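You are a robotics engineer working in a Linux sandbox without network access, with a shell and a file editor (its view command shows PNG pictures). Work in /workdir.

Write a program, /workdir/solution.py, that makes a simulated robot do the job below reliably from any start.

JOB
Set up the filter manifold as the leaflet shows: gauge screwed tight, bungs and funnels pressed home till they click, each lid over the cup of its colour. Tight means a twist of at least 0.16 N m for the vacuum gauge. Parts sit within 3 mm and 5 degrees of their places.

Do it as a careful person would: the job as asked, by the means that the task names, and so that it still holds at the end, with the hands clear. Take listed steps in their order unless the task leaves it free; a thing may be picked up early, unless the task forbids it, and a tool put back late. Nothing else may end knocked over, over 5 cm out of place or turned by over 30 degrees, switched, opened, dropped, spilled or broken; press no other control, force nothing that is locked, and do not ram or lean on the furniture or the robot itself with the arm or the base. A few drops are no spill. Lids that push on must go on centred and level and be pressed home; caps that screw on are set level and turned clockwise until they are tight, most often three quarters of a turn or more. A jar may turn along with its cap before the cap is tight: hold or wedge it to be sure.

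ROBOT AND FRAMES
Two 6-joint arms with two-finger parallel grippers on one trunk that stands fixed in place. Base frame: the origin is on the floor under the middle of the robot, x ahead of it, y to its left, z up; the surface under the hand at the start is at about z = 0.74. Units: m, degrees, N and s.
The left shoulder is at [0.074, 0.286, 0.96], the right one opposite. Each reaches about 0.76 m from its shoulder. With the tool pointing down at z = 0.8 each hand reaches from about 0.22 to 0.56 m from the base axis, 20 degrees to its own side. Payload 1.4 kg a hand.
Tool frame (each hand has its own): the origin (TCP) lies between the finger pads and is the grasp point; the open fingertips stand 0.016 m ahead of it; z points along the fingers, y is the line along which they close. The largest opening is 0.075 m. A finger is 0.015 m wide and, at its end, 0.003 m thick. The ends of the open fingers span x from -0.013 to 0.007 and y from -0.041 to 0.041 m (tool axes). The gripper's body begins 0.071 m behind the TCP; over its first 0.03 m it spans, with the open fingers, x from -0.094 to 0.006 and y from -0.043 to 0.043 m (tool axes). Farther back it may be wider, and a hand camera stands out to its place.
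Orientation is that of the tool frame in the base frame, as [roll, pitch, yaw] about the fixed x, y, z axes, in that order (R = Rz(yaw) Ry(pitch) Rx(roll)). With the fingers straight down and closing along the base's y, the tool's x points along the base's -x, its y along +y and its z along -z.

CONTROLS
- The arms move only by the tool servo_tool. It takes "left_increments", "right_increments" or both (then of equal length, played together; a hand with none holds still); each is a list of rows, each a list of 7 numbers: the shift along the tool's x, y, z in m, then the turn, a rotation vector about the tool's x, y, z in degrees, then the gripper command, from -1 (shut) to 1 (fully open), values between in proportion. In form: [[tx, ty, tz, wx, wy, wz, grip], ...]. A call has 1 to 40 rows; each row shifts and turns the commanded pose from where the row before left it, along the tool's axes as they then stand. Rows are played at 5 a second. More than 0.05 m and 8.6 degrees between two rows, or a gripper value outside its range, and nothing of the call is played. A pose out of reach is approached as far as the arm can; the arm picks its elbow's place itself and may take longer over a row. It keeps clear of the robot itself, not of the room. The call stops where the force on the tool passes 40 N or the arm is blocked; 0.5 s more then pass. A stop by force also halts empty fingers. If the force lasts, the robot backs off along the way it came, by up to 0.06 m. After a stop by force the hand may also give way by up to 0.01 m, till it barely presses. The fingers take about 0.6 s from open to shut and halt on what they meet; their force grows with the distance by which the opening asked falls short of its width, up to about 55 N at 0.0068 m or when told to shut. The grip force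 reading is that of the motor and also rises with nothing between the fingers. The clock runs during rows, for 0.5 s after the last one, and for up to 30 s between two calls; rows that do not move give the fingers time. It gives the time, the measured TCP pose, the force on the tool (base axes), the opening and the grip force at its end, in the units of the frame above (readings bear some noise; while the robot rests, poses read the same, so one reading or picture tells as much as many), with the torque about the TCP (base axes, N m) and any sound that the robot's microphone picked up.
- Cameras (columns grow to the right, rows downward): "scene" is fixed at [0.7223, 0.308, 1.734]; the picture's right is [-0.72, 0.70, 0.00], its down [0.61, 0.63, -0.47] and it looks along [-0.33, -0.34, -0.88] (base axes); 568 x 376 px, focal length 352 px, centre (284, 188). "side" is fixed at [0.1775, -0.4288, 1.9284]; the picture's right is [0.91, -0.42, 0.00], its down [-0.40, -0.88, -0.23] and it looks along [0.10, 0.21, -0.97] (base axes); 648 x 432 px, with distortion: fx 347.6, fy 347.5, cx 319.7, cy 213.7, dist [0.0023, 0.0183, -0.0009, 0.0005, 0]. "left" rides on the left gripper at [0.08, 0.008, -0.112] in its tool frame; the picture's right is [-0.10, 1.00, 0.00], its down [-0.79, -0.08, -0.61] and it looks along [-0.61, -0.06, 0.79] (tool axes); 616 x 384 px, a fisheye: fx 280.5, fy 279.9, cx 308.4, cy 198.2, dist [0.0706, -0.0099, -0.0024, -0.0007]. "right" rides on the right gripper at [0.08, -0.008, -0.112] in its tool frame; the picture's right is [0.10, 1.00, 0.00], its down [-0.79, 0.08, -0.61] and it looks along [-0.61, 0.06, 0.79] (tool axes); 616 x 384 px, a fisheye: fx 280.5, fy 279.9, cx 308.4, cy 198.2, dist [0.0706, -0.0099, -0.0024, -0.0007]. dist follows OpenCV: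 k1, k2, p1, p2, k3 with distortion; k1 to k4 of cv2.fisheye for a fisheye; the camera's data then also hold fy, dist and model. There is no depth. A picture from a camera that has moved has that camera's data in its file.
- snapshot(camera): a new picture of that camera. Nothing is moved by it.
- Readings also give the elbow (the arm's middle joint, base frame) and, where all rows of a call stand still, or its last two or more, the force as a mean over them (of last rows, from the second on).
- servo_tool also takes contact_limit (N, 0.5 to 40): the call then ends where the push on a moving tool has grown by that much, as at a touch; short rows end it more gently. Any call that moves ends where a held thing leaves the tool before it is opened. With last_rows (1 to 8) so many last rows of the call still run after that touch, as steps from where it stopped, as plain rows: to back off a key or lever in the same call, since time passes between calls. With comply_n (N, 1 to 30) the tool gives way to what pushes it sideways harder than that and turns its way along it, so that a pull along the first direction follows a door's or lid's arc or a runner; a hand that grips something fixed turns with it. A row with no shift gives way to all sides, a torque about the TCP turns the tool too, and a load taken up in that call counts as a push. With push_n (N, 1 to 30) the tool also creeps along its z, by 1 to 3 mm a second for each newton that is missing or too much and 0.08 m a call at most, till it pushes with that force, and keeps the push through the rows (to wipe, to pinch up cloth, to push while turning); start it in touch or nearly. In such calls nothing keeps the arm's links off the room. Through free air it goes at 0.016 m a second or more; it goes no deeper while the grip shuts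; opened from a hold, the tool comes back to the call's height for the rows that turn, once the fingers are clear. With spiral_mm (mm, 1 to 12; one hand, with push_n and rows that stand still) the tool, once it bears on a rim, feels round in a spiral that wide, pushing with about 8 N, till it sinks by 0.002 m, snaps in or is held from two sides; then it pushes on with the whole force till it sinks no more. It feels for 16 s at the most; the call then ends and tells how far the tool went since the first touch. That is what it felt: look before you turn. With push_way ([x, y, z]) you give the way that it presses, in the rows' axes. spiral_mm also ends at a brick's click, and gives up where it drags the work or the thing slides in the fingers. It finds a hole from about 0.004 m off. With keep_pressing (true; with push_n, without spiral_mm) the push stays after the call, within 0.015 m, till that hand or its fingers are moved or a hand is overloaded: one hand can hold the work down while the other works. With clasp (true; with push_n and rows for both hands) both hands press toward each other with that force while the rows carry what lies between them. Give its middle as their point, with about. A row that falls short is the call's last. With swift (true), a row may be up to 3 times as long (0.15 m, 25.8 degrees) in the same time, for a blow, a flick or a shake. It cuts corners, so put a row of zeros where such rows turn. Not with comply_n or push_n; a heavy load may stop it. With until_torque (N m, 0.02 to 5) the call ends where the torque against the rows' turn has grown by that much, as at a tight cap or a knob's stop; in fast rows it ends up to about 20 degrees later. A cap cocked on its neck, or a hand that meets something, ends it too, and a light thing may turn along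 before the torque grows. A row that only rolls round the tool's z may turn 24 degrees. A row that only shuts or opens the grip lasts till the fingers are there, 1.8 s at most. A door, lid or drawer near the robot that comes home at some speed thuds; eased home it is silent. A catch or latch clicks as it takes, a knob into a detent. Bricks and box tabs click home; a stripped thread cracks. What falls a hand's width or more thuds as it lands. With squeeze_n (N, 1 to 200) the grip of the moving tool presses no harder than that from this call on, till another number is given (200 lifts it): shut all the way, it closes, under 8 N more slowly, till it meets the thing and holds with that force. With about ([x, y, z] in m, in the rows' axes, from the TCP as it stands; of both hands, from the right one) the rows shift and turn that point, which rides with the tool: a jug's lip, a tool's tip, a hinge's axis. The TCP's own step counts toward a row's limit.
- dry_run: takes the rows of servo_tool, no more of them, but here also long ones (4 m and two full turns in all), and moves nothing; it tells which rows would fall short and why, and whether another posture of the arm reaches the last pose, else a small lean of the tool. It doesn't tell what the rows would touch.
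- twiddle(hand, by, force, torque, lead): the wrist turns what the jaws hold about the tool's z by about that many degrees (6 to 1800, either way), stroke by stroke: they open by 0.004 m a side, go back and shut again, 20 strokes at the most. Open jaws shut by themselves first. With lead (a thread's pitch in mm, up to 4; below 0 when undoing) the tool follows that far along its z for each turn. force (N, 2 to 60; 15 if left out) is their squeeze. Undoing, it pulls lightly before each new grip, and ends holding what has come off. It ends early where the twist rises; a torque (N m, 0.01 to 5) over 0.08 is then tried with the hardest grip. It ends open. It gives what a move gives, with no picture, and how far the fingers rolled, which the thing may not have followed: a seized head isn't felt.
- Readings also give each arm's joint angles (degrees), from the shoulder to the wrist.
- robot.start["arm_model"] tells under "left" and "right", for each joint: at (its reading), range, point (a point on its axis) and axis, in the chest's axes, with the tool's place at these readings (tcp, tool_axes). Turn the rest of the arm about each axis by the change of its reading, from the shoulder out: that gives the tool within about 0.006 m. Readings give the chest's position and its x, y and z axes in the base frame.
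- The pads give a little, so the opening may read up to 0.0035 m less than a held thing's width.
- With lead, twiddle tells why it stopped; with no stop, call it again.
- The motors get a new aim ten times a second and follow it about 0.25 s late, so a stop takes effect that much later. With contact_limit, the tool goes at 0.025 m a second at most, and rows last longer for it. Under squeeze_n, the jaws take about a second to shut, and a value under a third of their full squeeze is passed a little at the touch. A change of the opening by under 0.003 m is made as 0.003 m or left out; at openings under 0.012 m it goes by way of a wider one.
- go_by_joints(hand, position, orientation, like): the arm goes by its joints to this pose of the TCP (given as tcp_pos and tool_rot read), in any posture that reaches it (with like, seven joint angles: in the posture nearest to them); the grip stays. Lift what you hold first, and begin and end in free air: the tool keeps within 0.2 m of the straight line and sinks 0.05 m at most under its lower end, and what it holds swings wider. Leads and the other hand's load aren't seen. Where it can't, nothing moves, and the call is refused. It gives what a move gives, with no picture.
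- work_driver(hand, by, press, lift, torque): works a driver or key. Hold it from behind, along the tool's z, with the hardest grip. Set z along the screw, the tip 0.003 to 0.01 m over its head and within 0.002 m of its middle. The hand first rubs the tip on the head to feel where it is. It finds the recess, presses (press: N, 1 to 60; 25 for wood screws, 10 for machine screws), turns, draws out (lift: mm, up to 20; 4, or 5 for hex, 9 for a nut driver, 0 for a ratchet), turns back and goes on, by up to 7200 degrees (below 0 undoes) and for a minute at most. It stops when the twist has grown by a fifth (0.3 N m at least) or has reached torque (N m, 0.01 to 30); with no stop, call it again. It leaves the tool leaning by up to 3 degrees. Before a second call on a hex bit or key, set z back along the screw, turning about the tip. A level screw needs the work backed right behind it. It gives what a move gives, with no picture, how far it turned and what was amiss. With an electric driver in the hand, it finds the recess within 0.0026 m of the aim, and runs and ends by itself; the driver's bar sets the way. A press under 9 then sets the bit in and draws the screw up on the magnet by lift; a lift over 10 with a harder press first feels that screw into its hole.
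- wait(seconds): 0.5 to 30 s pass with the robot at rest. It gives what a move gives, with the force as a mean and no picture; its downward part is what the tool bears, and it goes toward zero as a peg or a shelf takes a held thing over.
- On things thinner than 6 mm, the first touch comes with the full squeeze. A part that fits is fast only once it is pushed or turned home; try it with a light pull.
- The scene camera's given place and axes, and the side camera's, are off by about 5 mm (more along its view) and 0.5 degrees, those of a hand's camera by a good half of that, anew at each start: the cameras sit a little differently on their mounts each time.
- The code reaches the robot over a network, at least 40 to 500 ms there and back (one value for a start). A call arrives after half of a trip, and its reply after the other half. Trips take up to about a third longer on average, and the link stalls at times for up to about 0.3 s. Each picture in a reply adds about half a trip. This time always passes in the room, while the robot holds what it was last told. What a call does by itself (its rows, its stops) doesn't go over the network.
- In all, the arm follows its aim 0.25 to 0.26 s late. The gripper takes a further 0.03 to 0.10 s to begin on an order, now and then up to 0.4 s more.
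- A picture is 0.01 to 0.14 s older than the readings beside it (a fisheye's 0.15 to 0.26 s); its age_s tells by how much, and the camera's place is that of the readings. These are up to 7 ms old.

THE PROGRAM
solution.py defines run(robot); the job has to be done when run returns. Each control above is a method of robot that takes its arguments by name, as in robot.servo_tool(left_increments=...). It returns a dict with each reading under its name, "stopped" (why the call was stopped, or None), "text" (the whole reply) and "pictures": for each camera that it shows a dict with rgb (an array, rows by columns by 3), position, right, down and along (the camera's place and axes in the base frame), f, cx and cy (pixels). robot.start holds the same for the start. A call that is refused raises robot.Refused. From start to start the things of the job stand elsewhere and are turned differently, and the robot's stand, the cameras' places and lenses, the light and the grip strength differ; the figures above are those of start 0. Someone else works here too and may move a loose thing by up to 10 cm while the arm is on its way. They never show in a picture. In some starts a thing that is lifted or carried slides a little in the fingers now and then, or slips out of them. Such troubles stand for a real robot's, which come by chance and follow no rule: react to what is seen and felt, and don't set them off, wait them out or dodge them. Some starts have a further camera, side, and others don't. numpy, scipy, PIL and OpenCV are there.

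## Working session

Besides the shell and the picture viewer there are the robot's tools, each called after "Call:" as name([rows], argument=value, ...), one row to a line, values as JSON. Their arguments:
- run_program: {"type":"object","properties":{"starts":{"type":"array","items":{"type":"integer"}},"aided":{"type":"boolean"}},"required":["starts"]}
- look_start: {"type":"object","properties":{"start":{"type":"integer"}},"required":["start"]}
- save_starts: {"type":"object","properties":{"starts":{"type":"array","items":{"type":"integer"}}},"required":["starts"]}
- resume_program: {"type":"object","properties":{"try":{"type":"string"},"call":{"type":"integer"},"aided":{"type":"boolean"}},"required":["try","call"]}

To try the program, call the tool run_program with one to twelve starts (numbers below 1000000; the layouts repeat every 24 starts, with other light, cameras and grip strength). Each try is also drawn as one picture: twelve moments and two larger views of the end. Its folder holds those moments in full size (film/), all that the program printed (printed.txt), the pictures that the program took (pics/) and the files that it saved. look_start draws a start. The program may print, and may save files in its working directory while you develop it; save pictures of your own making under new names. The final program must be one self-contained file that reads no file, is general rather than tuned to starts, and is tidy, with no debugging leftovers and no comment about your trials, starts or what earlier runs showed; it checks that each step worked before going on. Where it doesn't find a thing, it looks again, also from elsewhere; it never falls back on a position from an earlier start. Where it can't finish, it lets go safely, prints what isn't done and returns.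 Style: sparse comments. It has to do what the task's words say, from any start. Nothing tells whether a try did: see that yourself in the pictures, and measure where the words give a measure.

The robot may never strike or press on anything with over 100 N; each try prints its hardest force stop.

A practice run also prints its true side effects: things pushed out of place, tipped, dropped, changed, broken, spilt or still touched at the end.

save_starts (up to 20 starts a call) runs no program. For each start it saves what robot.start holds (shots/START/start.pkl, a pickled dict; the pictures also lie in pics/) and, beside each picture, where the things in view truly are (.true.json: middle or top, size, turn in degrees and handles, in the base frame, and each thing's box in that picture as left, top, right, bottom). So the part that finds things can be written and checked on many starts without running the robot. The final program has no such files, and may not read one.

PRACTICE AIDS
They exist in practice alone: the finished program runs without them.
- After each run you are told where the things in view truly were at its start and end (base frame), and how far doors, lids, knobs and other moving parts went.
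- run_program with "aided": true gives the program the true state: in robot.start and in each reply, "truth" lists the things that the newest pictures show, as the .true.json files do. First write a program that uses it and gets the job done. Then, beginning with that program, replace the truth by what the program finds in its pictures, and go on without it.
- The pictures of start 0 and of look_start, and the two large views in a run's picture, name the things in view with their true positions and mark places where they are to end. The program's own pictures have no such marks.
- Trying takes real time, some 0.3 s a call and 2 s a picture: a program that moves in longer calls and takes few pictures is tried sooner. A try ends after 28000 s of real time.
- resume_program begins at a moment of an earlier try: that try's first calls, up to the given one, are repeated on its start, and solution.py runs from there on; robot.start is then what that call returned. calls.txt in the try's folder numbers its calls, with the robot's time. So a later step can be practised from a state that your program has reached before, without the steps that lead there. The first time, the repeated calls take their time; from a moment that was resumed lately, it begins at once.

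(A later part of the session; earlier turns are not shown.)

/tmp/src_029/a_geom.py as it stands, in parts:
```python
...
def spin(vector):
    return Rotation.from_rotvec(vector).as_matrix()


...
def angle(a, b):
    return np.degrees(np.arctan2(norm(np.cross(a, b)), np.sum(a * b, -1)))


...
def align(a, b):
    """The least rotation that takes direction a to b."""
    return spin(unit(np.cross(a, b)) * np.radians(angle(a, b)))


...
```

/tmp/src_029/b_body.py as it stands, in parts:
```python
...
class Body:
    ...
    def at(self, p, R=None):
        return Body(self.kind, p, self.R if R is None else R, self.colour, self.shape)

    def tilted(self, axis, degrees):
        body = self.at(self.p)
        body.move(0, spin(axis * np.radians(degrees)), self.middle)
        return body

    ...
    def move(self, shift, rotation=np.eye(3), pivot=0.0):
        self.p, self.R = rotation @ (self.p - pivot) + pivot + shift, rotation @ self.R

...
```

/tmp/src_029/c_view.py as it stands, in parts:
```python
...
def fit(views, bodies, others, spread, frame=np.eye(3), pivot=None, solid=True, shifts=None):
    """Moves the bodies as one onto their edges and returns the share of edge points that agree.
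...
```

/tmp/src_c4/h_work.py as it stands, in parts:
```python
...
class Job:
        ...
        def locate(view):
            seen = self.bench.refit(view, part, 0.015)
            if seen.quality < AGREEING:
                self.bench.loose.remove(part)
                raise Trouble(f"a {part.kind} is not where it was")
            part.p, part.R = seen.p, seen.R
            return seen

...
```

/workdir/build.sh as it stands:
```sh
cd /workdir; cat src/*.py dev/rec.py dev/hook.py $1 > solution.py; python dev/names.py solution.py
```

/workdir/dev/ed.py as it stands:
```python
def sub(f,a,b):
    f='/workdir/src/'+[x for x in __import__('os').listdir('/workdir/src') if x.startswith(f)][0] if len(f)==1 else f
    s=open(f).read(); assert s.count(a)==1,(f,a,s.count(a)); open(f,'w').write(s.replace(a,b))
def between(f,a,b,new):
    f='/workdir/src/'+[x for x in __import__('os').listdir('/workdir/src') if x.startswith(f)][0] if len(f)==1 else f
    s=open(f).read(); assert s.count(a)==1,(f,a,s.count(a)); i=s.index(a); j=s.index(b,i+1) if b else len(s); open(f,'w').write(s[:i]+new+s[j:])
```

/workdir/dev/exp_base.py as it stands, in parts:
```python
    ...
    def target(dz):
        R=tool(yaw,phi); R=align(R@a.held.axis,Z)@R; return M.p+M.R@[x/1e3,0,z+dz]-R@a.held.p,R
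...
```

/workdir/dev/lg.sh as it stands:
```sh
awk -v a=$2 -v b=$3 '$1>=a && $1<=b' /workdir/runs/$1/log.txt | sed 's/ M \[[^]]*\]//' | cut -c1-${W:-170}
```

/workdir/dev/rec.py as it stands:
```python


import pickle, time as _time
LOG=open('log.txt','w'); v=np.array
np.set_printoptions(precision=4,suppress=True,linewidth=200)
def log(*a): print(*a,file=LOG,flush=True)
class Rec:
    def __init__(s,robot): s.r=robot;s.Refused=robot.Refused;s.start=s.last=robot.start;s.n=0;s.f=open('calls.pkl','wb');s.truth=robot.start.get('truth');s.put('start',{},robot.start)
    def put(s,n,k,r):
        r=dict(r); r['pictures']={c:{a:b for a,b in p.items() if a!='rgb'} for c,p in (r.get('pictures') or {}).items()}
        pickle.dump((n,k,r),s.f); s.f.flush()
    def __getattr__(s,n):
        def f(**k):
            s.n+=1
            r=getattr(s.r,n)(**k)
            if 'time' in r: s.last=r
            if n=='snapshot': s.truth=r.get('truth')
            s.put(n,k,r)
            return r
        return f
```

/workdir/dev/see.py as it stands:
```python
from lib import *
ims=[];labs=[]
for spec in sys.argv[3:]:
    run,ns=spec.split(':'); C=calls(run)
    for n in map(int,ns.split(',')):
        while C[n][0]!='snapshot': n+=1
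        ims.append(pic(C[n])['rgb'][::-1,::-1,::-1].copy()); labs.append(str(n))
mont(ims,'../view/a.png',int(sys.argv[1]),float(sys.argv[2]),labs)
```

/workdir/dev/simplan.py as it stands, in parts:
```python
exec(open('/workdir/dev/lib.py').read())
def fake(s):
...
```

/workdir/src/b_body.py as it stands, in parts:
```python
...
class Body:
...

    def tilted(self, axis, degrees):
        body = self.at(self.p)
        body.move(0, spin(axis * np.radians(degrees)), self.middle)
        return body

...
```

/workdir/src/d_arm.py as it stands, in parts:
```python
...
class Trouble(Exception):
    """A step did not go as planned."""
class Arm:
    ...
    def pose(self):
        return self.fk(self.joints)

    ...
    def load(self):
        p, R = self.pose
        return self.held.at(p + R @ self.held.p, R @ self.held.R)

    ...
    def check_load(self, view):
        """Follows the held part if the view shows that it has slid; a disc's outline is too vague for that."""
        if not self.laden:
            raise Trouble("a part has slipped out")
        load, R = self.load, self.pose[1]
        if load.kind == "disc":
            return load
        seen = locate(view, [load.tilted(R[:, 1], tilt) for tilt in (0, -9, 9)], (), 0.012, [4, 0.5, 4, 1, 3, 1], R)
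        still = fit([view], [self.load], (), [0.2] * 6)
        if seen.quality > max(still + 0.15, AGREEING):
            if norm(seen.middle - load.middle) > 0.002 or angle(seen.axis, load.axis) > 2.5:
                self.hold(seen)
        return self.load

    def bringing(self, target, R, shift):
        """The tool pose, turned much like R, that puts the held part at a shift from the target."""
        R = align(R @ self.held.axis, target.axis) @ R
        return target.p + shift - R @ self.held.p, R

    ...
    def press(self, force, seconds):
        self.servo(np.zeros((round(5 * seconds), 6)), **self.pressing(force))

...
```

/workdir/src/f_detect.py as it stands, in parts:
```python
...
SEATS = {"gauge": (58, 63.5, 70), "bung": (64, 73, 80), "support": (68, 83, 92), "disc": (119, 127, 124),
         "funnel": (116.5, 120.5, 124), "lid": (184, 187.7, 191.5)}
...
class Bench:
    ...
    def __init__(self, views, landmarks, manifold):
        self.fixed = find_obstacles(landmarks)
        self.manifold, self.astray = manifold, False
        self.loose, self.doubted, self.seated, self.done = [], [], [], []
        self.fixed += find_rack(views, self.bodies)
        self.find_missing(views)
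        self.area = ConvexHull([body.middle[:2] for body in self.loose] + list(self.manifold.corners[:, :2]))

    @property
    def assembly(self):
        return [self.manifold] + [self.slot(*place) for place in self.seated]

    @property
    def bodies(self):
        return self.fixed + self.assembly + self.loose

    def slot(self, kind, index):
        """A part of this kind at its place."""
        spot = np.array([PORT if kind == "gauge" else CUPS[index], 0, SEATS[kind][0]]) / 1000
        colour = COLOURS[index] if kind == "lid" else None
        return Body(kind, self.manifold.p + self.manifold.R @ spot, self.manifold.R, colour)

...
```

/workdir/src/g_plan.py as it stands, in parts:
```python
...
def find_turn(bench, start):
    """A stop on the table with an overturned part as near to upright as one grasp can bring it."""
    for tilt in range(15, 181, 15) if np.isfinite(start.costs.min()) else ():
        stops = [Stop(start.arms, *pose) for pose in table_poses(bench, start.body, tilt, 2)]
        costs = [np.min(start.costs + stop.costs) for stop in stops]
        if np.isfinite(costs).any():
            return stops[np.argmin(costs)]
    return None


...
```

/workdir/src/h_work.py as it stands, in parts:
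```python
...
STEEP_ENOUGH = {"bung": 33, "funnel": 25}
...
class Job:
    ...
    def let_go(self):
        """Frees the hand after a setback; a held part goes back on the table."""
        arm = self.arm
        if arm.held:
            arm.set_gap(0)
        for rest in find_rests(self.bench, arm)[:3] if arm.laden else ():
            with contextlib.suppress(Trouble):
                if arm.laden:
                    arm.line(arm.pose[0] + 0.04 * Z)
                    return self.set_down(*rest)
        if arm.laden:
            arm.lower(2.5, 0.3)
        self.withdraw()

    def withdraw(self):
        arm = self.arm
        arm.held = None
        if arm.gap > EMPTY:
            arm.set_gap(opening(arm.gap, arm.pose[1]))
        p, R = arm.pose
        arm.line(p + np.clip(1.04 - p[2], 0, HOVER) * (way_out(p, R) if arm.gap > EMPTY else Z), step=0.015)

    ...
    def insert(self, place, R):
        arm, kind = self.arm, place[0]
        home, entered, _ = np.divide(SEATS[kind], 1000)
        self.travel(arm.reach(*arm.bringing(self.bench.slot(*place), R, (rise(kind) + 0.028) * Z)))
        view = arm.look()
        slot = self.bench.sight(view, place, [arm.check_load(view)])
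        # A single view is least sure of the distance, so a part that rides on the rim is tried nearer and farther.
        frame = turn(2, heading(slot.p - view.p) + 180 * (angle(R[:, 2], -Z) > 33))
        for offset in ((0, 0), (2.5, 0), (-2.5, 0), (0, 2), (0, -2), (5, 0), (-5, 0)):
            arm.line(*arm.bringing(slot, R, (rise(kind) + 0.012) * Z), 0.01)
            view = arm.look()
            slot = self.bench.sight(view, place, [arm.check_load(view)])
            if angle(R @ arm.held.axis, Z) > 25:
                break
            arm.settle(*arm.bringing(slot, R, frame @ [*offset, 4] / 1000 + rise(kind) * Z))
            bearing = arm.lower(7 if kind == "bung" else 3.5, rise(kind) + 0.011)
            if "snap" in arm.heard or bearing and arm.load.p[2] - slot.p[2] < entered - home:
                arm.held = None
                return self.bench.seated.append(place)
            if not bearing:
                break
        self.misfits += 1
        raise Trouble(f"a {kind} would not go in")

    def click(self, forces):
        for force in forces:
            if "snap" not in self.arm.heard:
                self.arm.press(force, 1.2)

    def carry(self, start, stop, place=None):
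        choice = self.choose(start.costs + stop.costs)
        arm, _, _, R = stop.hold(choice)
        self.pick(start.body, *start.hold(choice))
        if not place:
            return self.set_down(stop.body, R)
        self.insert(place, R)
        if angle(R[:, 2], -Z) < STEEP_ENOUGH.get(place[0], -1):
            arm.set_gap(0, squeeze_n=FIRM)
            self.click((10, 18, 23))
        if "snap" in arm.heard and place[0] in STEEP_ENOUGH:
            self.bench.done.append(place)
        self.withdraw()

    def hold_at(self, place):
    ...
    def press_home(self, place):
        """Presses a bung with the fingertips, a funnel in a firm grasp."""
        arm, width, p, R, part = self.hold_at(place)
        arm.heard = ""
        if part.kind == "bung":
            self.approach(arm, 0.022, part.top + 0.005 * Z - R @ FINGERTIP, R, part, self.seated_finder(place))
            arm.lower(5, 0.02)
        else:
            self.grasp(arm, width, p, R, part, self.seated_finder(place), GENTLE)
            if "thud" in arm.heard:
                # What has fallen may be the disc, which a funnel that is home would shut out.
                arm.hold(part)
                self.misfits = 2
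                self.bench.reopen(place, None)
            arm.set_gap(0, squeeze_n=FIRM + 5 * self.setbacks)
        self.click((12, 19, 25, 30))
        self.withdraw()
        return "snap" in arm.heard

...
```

```bash
cd /workdir/dev; cat > /tmp/e.py <<'E'
import sys; sys.path.insert(0,'/workdir/dev')
from ed import *
sub('b','''    def tilted(self, axis, degrees):
        body = self.at(self.p)
        body.move(0, spin(axis * np.radians(degrees)), self.middle)''','''    def tilted(self, axis, degrees, pivot=None):
        body = self.at(self.p)
        body.move(0, spin(axis * np.radians(degrees)), self.middle if pivot is None else pivot)''')
sub('d','''        load, R = self.load, self.pose[1]
''','''        load, (p, R) = self.load, self.pose
''')
sub('d','''        still = fit([view], [self.load], (), [0.2] * 6)
''','''        if seen.quality < 0.58:
            swings = [load.tilted(R[:, 1], tilt, p) for tilt in range(-90, 91, 15)]
            swung = locate(view, swings, (), 0.012, [4, 0.5, 4, 1, 6, 1], R)
            seen = swung if swung.quality > seen.quality + 0.12 else seen
        still = fit([view], [self.load], (), [0.2] * 6)
''')
sub('d','''        R = align(R @ self.held.axis, target.axis) @ R
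''','''        if angle(R @ self.held.axis, target.axis) > 25:
            raise Trouble(f"a {target.kind} has swung round in the fingers")
        R = align(R @ self.held.axis, target.axis) @ R
''')
sub('d','''    @property
    def laden(self):''','''    @property
    def clicked(self):
        return self.heard.rfind("snap") > self.heard.rfind("pop")

    @property
    def laden(self):''')
sub('h','''            if angle(R @ arm.held.axis, Z) > 25:
                break
''','')
sub('h','''        self.misfits += 1
        raise Trouble(f"a {kind} would not go in")''','''        raise Trouble(f"a {kind} would not go in")''')
sub('h','''        home, entered, _ = np.divide(SEATS[kind], 1000)
''','''        home, entered, _ = np.divide(SEATS[kind], 1000)
        self.misfits += 1
''')
sub('h','''if "snap" in arm.heard or bearing''','''if arm.clicked or bearing''')
sub('h','''        for force in forces:
            if "snap" not in self.arm.heard:
                self.arm.press(force, 1.2)
''','''        """Presses ever harder until the part snaps home, then eases off so that the arm doesn't spring back."""
        for force in forces:
            if not self.arm.clicked:
                self.arm.press(force, 1.2)
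        for force in (10, 4):
            self.arm.press(force, 0.6)
''')
sub('h','''        if "snap" in arm.heard and place[0] in STEEP_ENOUGH:
            self.bench.done.append(place)
        self.withdraw()
''','''        self.withdraw()
        if arm.clicked and place[0] in STEEP_ENOUGH:
            self.bench.done.append(place)
''')
sub('h','''        return "snap" in arm.heard''','''        return arm.clicked''')
E
python /tmp/e.py; sed -i 's/misfits/fittings/g' ../src/h_work.py; grep -n "fittings\|\"snap\"" ../src/*.py; grep -n misfits *.py; cd ..; sh build.sh; cd dev; W=170 sh lg.sh 033_start111 195 345 | grep -v "press\|sight\|settle\|withdraw"
```

```text
../src/d_arm.py:115:        return self.heard.rfind("snap") > self.heard.rfind("pop")
../src/h_work.py:39:        self.setbacks = self.fittings = 0
../src/h_work.py:211:        self.fittings += 1
../src/h_work.py:268:                self.fittings = 2
../src/h_work.py:397:        elif self.fittings >= 2:
../src/h_work.py:398:            self.fittings = 0
../src/h_work.py:412:            self.setbacks, self.fittings, self.shifted = 0, 0, []
simplan.py:9:    def __init__(j,s): j.arms,j.B=fake(s); j.arm=j.arms[1]; j.setbacks=j.misfits=0; j.begun=set(); j.shifted=[]; j.dice=np.random.default_rng(0); j.out=[]; j.bench=None
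undefined: []
attrs? ['suppress']
unused: []
long: []
207 359 CARRY right  support at 430.1 -867.1 768.0 tilt 0 pitch 48 roll 1 cost 0.5 -> ('support', 0) pitch 48 roll 0 cost 1.0 grip (54, 35, 7, 0, 0) cpu 36
209 364   refit support 1.7 2.6 0.5 q 0.72
212 367   refit support -1.4 -0.0 -0.1 q 0.69
214 368   refit support -2.6 1.3 0.2 q 0.59
215 370   shut p 426.8 -860.5 789.4 F [0.1, -1.1, 0.6] gap 52.8 
240 403   inspect ('support', 0) True -0.8 0.2 -0.4 tilt 1.8 q 0.77 true 
240 403 CARRY right  support at 600.1 -592.4 768.0 tilt 0 pitch 30 roll -5 cost 0.3 -> ('support', 2) pitch 30 roll 1 cost 0.2 grip (54, 35, 7, 0, 0) cpu 39
242 407   refit support 0.5 2.4 0.6 q 0.61
245 410   refit support -2.5 11.0 -2.3 q 0.11
245 410 TROUBLE a support is not where it was p 597.3 -588.7 814.5 F [0.0, -1.3, -0.9] gap 66.8 
247 413 SEARCH {('support', None): 1}
251 418  found  support at 664.8 -536.4 768.0 tilt 180 {}
251 418 CARRY right  support at 331.0 -836.9 768.0 tilt 0 pitch 30 roll -4 cost 0.2 -> ('support', 2) pitch 30 roll 1 cost 0.2 grip (54, 35, 7, 0, 0) cpu 48
253 430   refit support 1.1 1.3 -1.5 q 0.62
255 433   refit support -0.1 -0.7 0.8 q 0.70
263 440   refit support 0.9 1.1 0.4 q 0.75
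264 442   shut p 331.4 -834.5 795.3 F [-2.8, 5.1, 0.1] gap 53.0 
268 449   SLID -3.9 0.1 -2.3 turn 1.3
296 481   inspect ('support', 2) True -0.4 -0.2 -0.8 tilt 0.5 q 0.65 true 
296 481 CARRY right  support at 664.8 -536.4 768.0 tilt 180 pitch 48 roll 22 cost 1.0 ->  support at 292.0 -136.0 767.0 tilt 90 pitch 42 roll 101 cost 0.5 grip (54, 35, 7
298 496   refit support -5.4 0.8 2.5 q 0.63
300 498   refit support 0.4 2.2 2.3 q 0.65
303 500   refit support 0.7 0.3 2.1 q 0.54
304 502   shut p 658.5 -530.7 758.7 F [-2.2, 0.8, 1.2] gap 52.8 
314 519 SEARCH {('support', None): 1}
```

```bash
cd /workdir/dev; sed -i 's/misfits/fittings/' simplan.py; W=200 sh lg.sh 033_start111 305 480 | grep -v "press\|sight\|settle\|withdraw"; python see.py 3 0.8 033_start111:307,315,317,319,321,323
```

```text
314 519 SEARCH {('support', None): 1}
363 745  found {('support', None): 1}
363 745 TROUBLE a support was not found p 519.1 397.2 941.9 F [-6.9, -1.9, -1.5] gap 74.9 
365 761 SEARCH {('support', None): 1}
375 787   refit funnel -5.4 1.2 0.3 q 0.18
383 820  found  funnel at 280.8 100.1 767.7 tilt 90  support at 275.3 32.0 767.0 tilt 90 {}
383 820 CARRY left  support at 275.3 32.0 767.0 tilt 90 pitch 0 roll -35 cost 0.0 ->  support at 292.0 -40.0 759.5 tilt 58 pitch 32 roll -47 cost 0.3 grip (54, 35, 7, 0, 0) cpu 266
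385 834   refit support -0.7 0.5 0.6 q 0.66
391 840   shut p 275.0 45.3 774.4 F [0.0, 0.2, -0.3] gap 52.5 
400 853 CARRY right  support at 292.6 -40.9 759.5 tilt 58 pitch 18 roll -20 cost 0.2 -> ('support', 1) pitch 42 roll 0 cost 0.3 grip (54, 35, 7, 0, 0) cpu 267
403 862   refit support -1.0 -2.5 -0.1 q 0.73
405 865   refit support -1.1 0.6 1.2 q 0.64
408 867   refit support 0.9 -1.2 0.9 q 0.61
409 869   shut p 298.8 -28.3 776.7 F [-0.5, 0.5, -0.1] gap 52.8 
429 894   inspect ('support', 1) True 0.2 -0.1 -0.4 tilt 0.2 q 0.75 true 
429 894 CARRY right  disc at 398.1 -699.8 745.0 tilt 0 pitch 12 roll -2 cost 0.0 -> ('disc', 2) pitch 12 roll 1 cost 0.3 grip (40, 1.5, 12, 0, 0) cpu 270
431 898   refit disc 1.7 1.8 -1.6 q 0.65
433 900   refit disc 0.4 -0.5 -1.6 q 0.69
435 902   refit disc -0.5 -0.3 -1.3 q 0.55
436 904   shut p 399.7 -698.0 758.2 F [1.1, -0.7, 1.0] gap 38.7 
454 927   inspect ('disc', 2) True 0.0 0.0 0.0 tilt 0.0 q 0.80 true 
456 929   inspect ('disc', 2) True 0.0 0.0 0.0 tilt 0.0 q 0.79 true 
465 940   inspect ('disc', 2) True 0.0 0.0 0.0 tilt 0.0 q 0.79 true 
465 940 CARRY right  disc at 420.1 -598.0 745.0 tilt 0 pitch 6 roll -4 cost 0.0 -> ('disc', 0) pitch 6 roll -0 cost 0.3 grip (40, 1.5, 12, 0, 0) cpu 272
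467 944   refit disc 1.3 1.2 -1.1 q 0.63
469 947   refit disc 0.0 0.7 -1.4 q 0.67
472 949   refit disc 0.1 -0.5 -0.8 q 0.60
473 952   shut p 420.8 -595.8 756.6 F [-3.5, 3.2, 0.0] gap 39.0 
```

View /workdir/view/a.png

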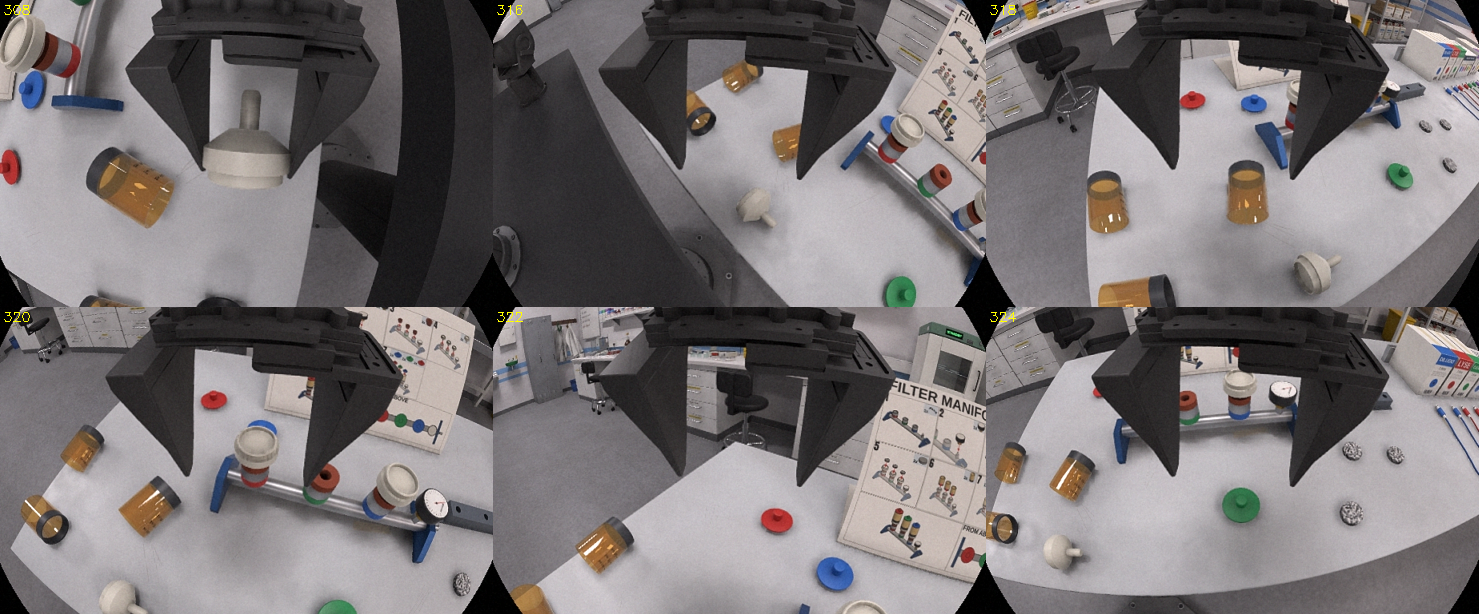

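```bash
cd /workdir/dev; cut -c1-200 ../runs/032_start103/log.txt | grep -v "sight\|settle" | head -40; grep -n '"support"' -A3 ../src/b_body.py; W=200 sh lg.sh 033_start111 305 314; cat fallen.py; cat resume.py
```

```text
2 583 CARRY right  funnel at 329.0 -236.1 777.5 tilt 0 pitch 0 roll 1 cost 0.0 ->  funnel at 280.0 -148.0 777.5 tilt 0 pitch 0 roll -1 cost 0.0 grip (55.5, 45, 0, 0, 0) cpu 7
4 591   refit funnel -0.8 0.3 3.0 q 0.85
6 593   refit funnel -0.3 0.3 2.5 q 0.84
8 595   refit funnel -0.3 0.6 2.3 q 0.87
9 597   shut p 328.7 -235.3 803.6 F [-0.7, -0.1, 2.0] M [-0.04, 0.03, 0.02] gap 54.4 
16 606   press 2.5 p 279.8 -147.7 805.8 F [-3.1, -1.5, 0.1] M [0.03, 0.03, -0.02] gap 54.4  
17 608   press 2.5 p 280.1 -147.2 804.2 F [1.3, 1.2, 3.3] M [0.12, -0.07, -0.01] gap 54.4  
19 611 CARRY right  support at 410.3 -263.2 768.0 tilt 180 pitch 36 roll 107 cost 0.8 ->  support at 388.0 -160.0 767.0 tilt 90 pitch 54 roll -33 cost 1.2 grip (54, 35, 7, 0, 0) cpu 29
21 637   refit support 0.2 2.2 3.6 q 0.88
23 640   refit support -0.2 0.2 3.4 q 0.87
27 644   refit support -0.2 0.1 3.3 q 0.79
28 646   shut p 408.6 -263.6 759.4 F [-1.1, 1.5, 2.9] M [-0.07, 0.03, -0.02] gap 52.9 
34 658   press 2.5 p 393.6 -150.7 771.0 F [-1.9, -0.9, 1.3] M [0.0, 0.02, -0.02] gap 52.9  
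35 659   press 2.5 p 398.3 -148.2 769.9 F [-2.6, -0.3, 4.6] M [-0.01, 0.07, -0.07] gap 52.9  
37 663 SEARCH {('support', None): 1}
41 668  found  support at 388.2 -151.3 767.0 tilt 90 {}
41 668 CARRY left  support at 388.2 -151.3 767.0 tilt 90 pitch 38 roll -70 cost 1.1 ->  support at 424.0 176.0 759.5 tilt 58 pitch 2 roll 45 cost 0.0 grip (54, 35, 7, 0, 0) cpu 39
44 686   refit support -1.2 -1.1 -0.0 q 0.65
47 690   refit support 2.4 1.9 0.6 q 0.63
49 692   refit support -0.1 0.1 0.5 q 0.63
50 694   shut p 398.0 -133.3 774.9 F [0.4, 0.1, 0.8] M [0.0, 0.01, -0.01] gap 52.4 
56 706   press 2.5 p 411.4 169.6 781.4 F [0.1, -0.5, 1.3] M [-0.02, 0.03, -0.04] gap 52.4  
57 707   press 2.5 p 411.1 170.1 777.7 F [-0.8, -1.0, 0.4] M [-0.01, 0.03, 0.0] gap 52.4  
58 709   press 2.5 p 411.1 169.9 777.2 F [1.0, -0.3, 2.7] M [0.12, -0.12, 0.01] gap 52.4  
60 713 CARRY right  support at 422.4 176.7 759.5 tilt 58 pitch 28 roll 23 cost 0.2 -> ('support', 2) pitch 30 roll 62 cost 0.3 grip (54, 35, 7, 0, 0) cpu 40
63 722   refit support 2.5 -0.8 -1.2 q 0.76
65 724   refit support 0.3 -0.7 -0.7 q 0.81
70 729   refit support -1.0 1.2 0.2 q 0.69
71 731   shut p 408.5 165.8 772.6 F [1.4, 3.2, 0.5] M [0.03, 0.01, 0.03] gap 52.6 
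82 746   press 3.5 p 484.4 -235.9 878.8 F [1.0, -1.3, 1.2] M [-0.01, 0.04, 0.02] gap 52.6  above 18.6
83 748   press 3.5 p 484.5 -236.0 877.3 F [0.8, -2.8, 4.8] M [-0.09, 0.01, 0.01] gap 52.6  above 17.1
89 754   press 3.5 p 486.8 -237.8 879.5 F [-6.4, 1.2, -0.7] M [-0.01, -0.02, 0.0] gap 52.6  above 18.8
90 756   press 3.5 p 486.1 -238.0 870.0 F [-3.5, 0.5, 0.4] M [0.03, 0.05, -0.04] gap 52.6  above 9.3
91 757   press 3.5 p 486.1 -237.6 859.3 F [-0.2, -1.4, 1.5] M [0.05, 0.03, 0.01] gap 52.6  above -1.4
92 759   press 3.5 p 485.9 -237.3 857.6 F [-2.3, 0.0, 4.1] M [-0.1, -0.05, 0.0] gap 52.6  above -3.1
92 759   withdraw p 485.9 -237.3 857.6 F [-2.3, 0.0, 4.1] M [-0.1, -0.05, 0.0] gap 52.6 
95 762   inspect ('support', 2) True -0.5 0.2 -1.7 tilt 3.0 q 0.86 true ERR -0.2 0.5 0.5 tilt 0
95 762 DONE [('disc', 0), ('disc', 1), ('disc', 2), ('funnel', 0), ('funnel', 1), ('funnel', 2), ('lid', 0), ('lid', 1), ('lid', 2)]
80:    "support": Shape(
81-        tubes=[(0, 0, 5.5, 0, 30), (0, 0, 12, 26, 33), (0, 0, 19, 32, 38), (0, 0, 27, 37, 49),
82-               (0, 21.3, 23.6, 48, 56)],
83-        rings=[(0, 5.2, 0), (0, 26.8, 37), (0, 27, 49), (0, 23.5, 56), (0, 21.4, 56), (0, 21.2, 51.2)],
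311 515   press 2.5 p 293.3 -120.6 772.7 F [-0.4, -0.1, 4.3] gap 52.8  above -39.5
312 516   press 2.5 p 293.7 -120.0 772.7 F [-1.5, 0.2, 4.3] gap 52.8  above -39.8
314 519 SEARCH {('support', None): 1}
from simplan import *
TIP={'support':((25,0),(80,58),(112,90),(181,180)),'bung':((40,0),(85,71),(112,90),(181,180)),'lid':((72,0),(170,138),(181,180)),'gauge':((20,0),(72,51),(112,90),(181,180)),'funnel':((35,0),(140,90),(181,180)),'disc':((76,0),(104,90),(181,0))}
class S2(Sim):
    def carry(j,a,b,place=None): Sim.carry(j,a,b,place); j.lastb=b.body
    def search(j):
        if j.bench.missing() and getattr(j,'lastb',None):
            b=j.lastb; j.lastb=None; t=angle(b.axis,Z); j.bench.loose.append(resting(b.kind,b.middle,next(r for lim,r in TIP[b.kind] if t<lim),heading(b.axis),b.colour))
rng=np.random.default_rng(int(sys.argv[1]))
for spec in sys.argv[3:]:
  kind,tilt=spec.split(':'); tilt=int(tilt)
  for _ in range(int(sys.argv[2])):
    s=int(rng.integers(24)); j=S2(s); B=j.bench=j.B; order=list(SEATS); j.begun=set(order)
    last=(kind,0 if kind=='gauge' else int(rng.integers(3)))
    B.seated=[p for p in PLACES if order.index(p[0])<=order.index(kind) and p!=last]; B.done=list(B.seated)
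    B.loose=[b for b in B.loose if order.index(b.kind)>order.index(kind)]
    while True:
        b=resting(kind,np.array([rng.uniform(.24,.68),rng.uniform(-.65,.25),TABLE]),tilt,rng.uniform(0,360),B.slot(*last).colour)
        if all(o.distance(b.corners).min()>.002 and o.distance(b.middle)>.02 for o in B.bodies): break
    B.loose.append(b); t=time.time()
    for k in range(8):
        try: j.step(kind)
        except Trouble as e: j.out.append(str(e)); break
        if last in B.seated or time.time()-t>100: break
    print('OK  ' if last in B.seated else 'FAIL',spec,s,(b.middle[:2]*1e3).round(),'%.0f'%(1e3*B.manifold.distance(b.middle)),'%.0fs'%(time.time()-t),*j.out,flush=True)

def resumed(robot,name,n):
    global RB,JOB
    RB=Rec(robot); d='/workdir/runs/%s/'%name; j=JOB=Job(RB)
    for a,k in zip(j.arms,pickle.load(open(d+'cal.pkl','rb'))): a.errors,a.mount,a.white=k
    f=open(d+'looks.pkl','rb')
    while True:
        try: l=pickle.load(f)
        except EOFError: break
        if l['n']<=n: K=l
    B=j.bench=Bench.__new__(Bench); F,B.area=pickle.load(open(d+'fixed.pkl','rb')); B.fixed=[]
    for kind,p,R,sh in F: S=Shape.__new__(Shape); S.__dict__=sh; B.fixed.append(Body(kind,p,R,shape=S))
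    B.manifold=Body(*K['manifold']); B.loose=[Body(*b) for b in K['loose']]; B.seated,B.done=list(K['seated']),list(K['done']); B.doubted=[]; B.astray=False
    j.arm=[a for a in j.arms if a.hand==K['hand']][0]; j.arm.held=K['held'] and Body(*K['held'])
    for x in ('cal.pkl','fixed.pkl'): open(x,'wb').write(open(d+x,'rb').read())
    return j
```

```bash
cd /workdir/dev; cat > /tmp/e.py <<'E'
import sys; sys.path.insert(0,'/workdir/dev')
from ed import *
sub('g','for tilt in range(15, 181, 15) if np.isfinite(start.costs.min()) else ():','for tilt in (18, 36, 54, 72, 78, 84, *range(90, 181, 18)) if np.isfinite(start.costs.min()) else ():')
E
python /tmp/e.py; export OMP_NUM_THREADS=1 OPENBLAS_NUM_THREADS=1; (timeout 550 python fallen.py 1 7 support:180 | cut -c1-260 > /tmp/f1 & timeout 550 python fallen.py 2 7 support:180 | cut -c1-260 > /tmp/f2; wait); cat /tmp/f1 /tmp/f2
```

```text
OK   support:180 11 [ 377. -269.] 66 21s lid:r0>0_0=0.0 sup:r48>48_84=3.2 sup:r30>60_0=1.6
OK   support:180 6 [ 482. -625.] 302 21s sup:r36>55_90=2.3 sup:l36>54=1.7
OK   support:180 20 [ 440. -529.] 105 17s sup:r36>54_90=1.9 sup:l17>20_58=0.3
OK   support:180 21 [355.  25.] 85 18s lid:r6>6_0=0.0 lid:r6>6_0=0.0 sup:l48>48_84=3.2
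OK   support:180 11 [672. 215.] 354 20s sup:l48>42_90=3.0 sup:r12>44_58=1.1
OK   support:180 7 [ 362. -505.] 135 29s dis:r0>0_0=0.0 sup:r36>54_90=1.7 sup:r13>38_58=0.5
FAIL support:180 10 [ 473. -237.] 30 4s a support is out of reach
OK   support:180 20 [504.   6.] 67 22s fun:r0>0_90=0.1 sup:l48>48_84=3.2 sup:l12>44_58=1.0
OK   support:180 21 [ 306. -261.] 128 15s sup:l48>48_84=3.2 sup:l33>66=2.1
OK   support:180 22 [519. 221.] 331 16s sup:l36>54_90=1.7 sup:l0>32_58=0.3
OK   support:180 9 [ 287. -556.] 265 19s sup:r48>43_90=3.0 sup:l12>44_58=1.3
OK   support:180 10 [510.  96.] 44 20s fun:l42>48_0=0.8 sup:l48>48_84=3.3
OK   support:180 2 [ 284. -615.] 296 34s sup:r30>42_108=0.7 sup:r12>20_58=0.1
OK   support:180 13 [635. 102.] 191 13s lid:l42>42_0=0.8 sup:l48>48_84=3.2 sup:l36>54=2.0
```

```bash
cd /workdir; rm -rf runs/00[0-8]*/pics runs/02[0-5]*/pics runs/02*/film; sh build.sh; df -h . | tail -1
```

```text
undefined: []
attrs? ['suppress']
unused: []
long: []
/dev/vda        252G  6.4G   75G   8% /
```

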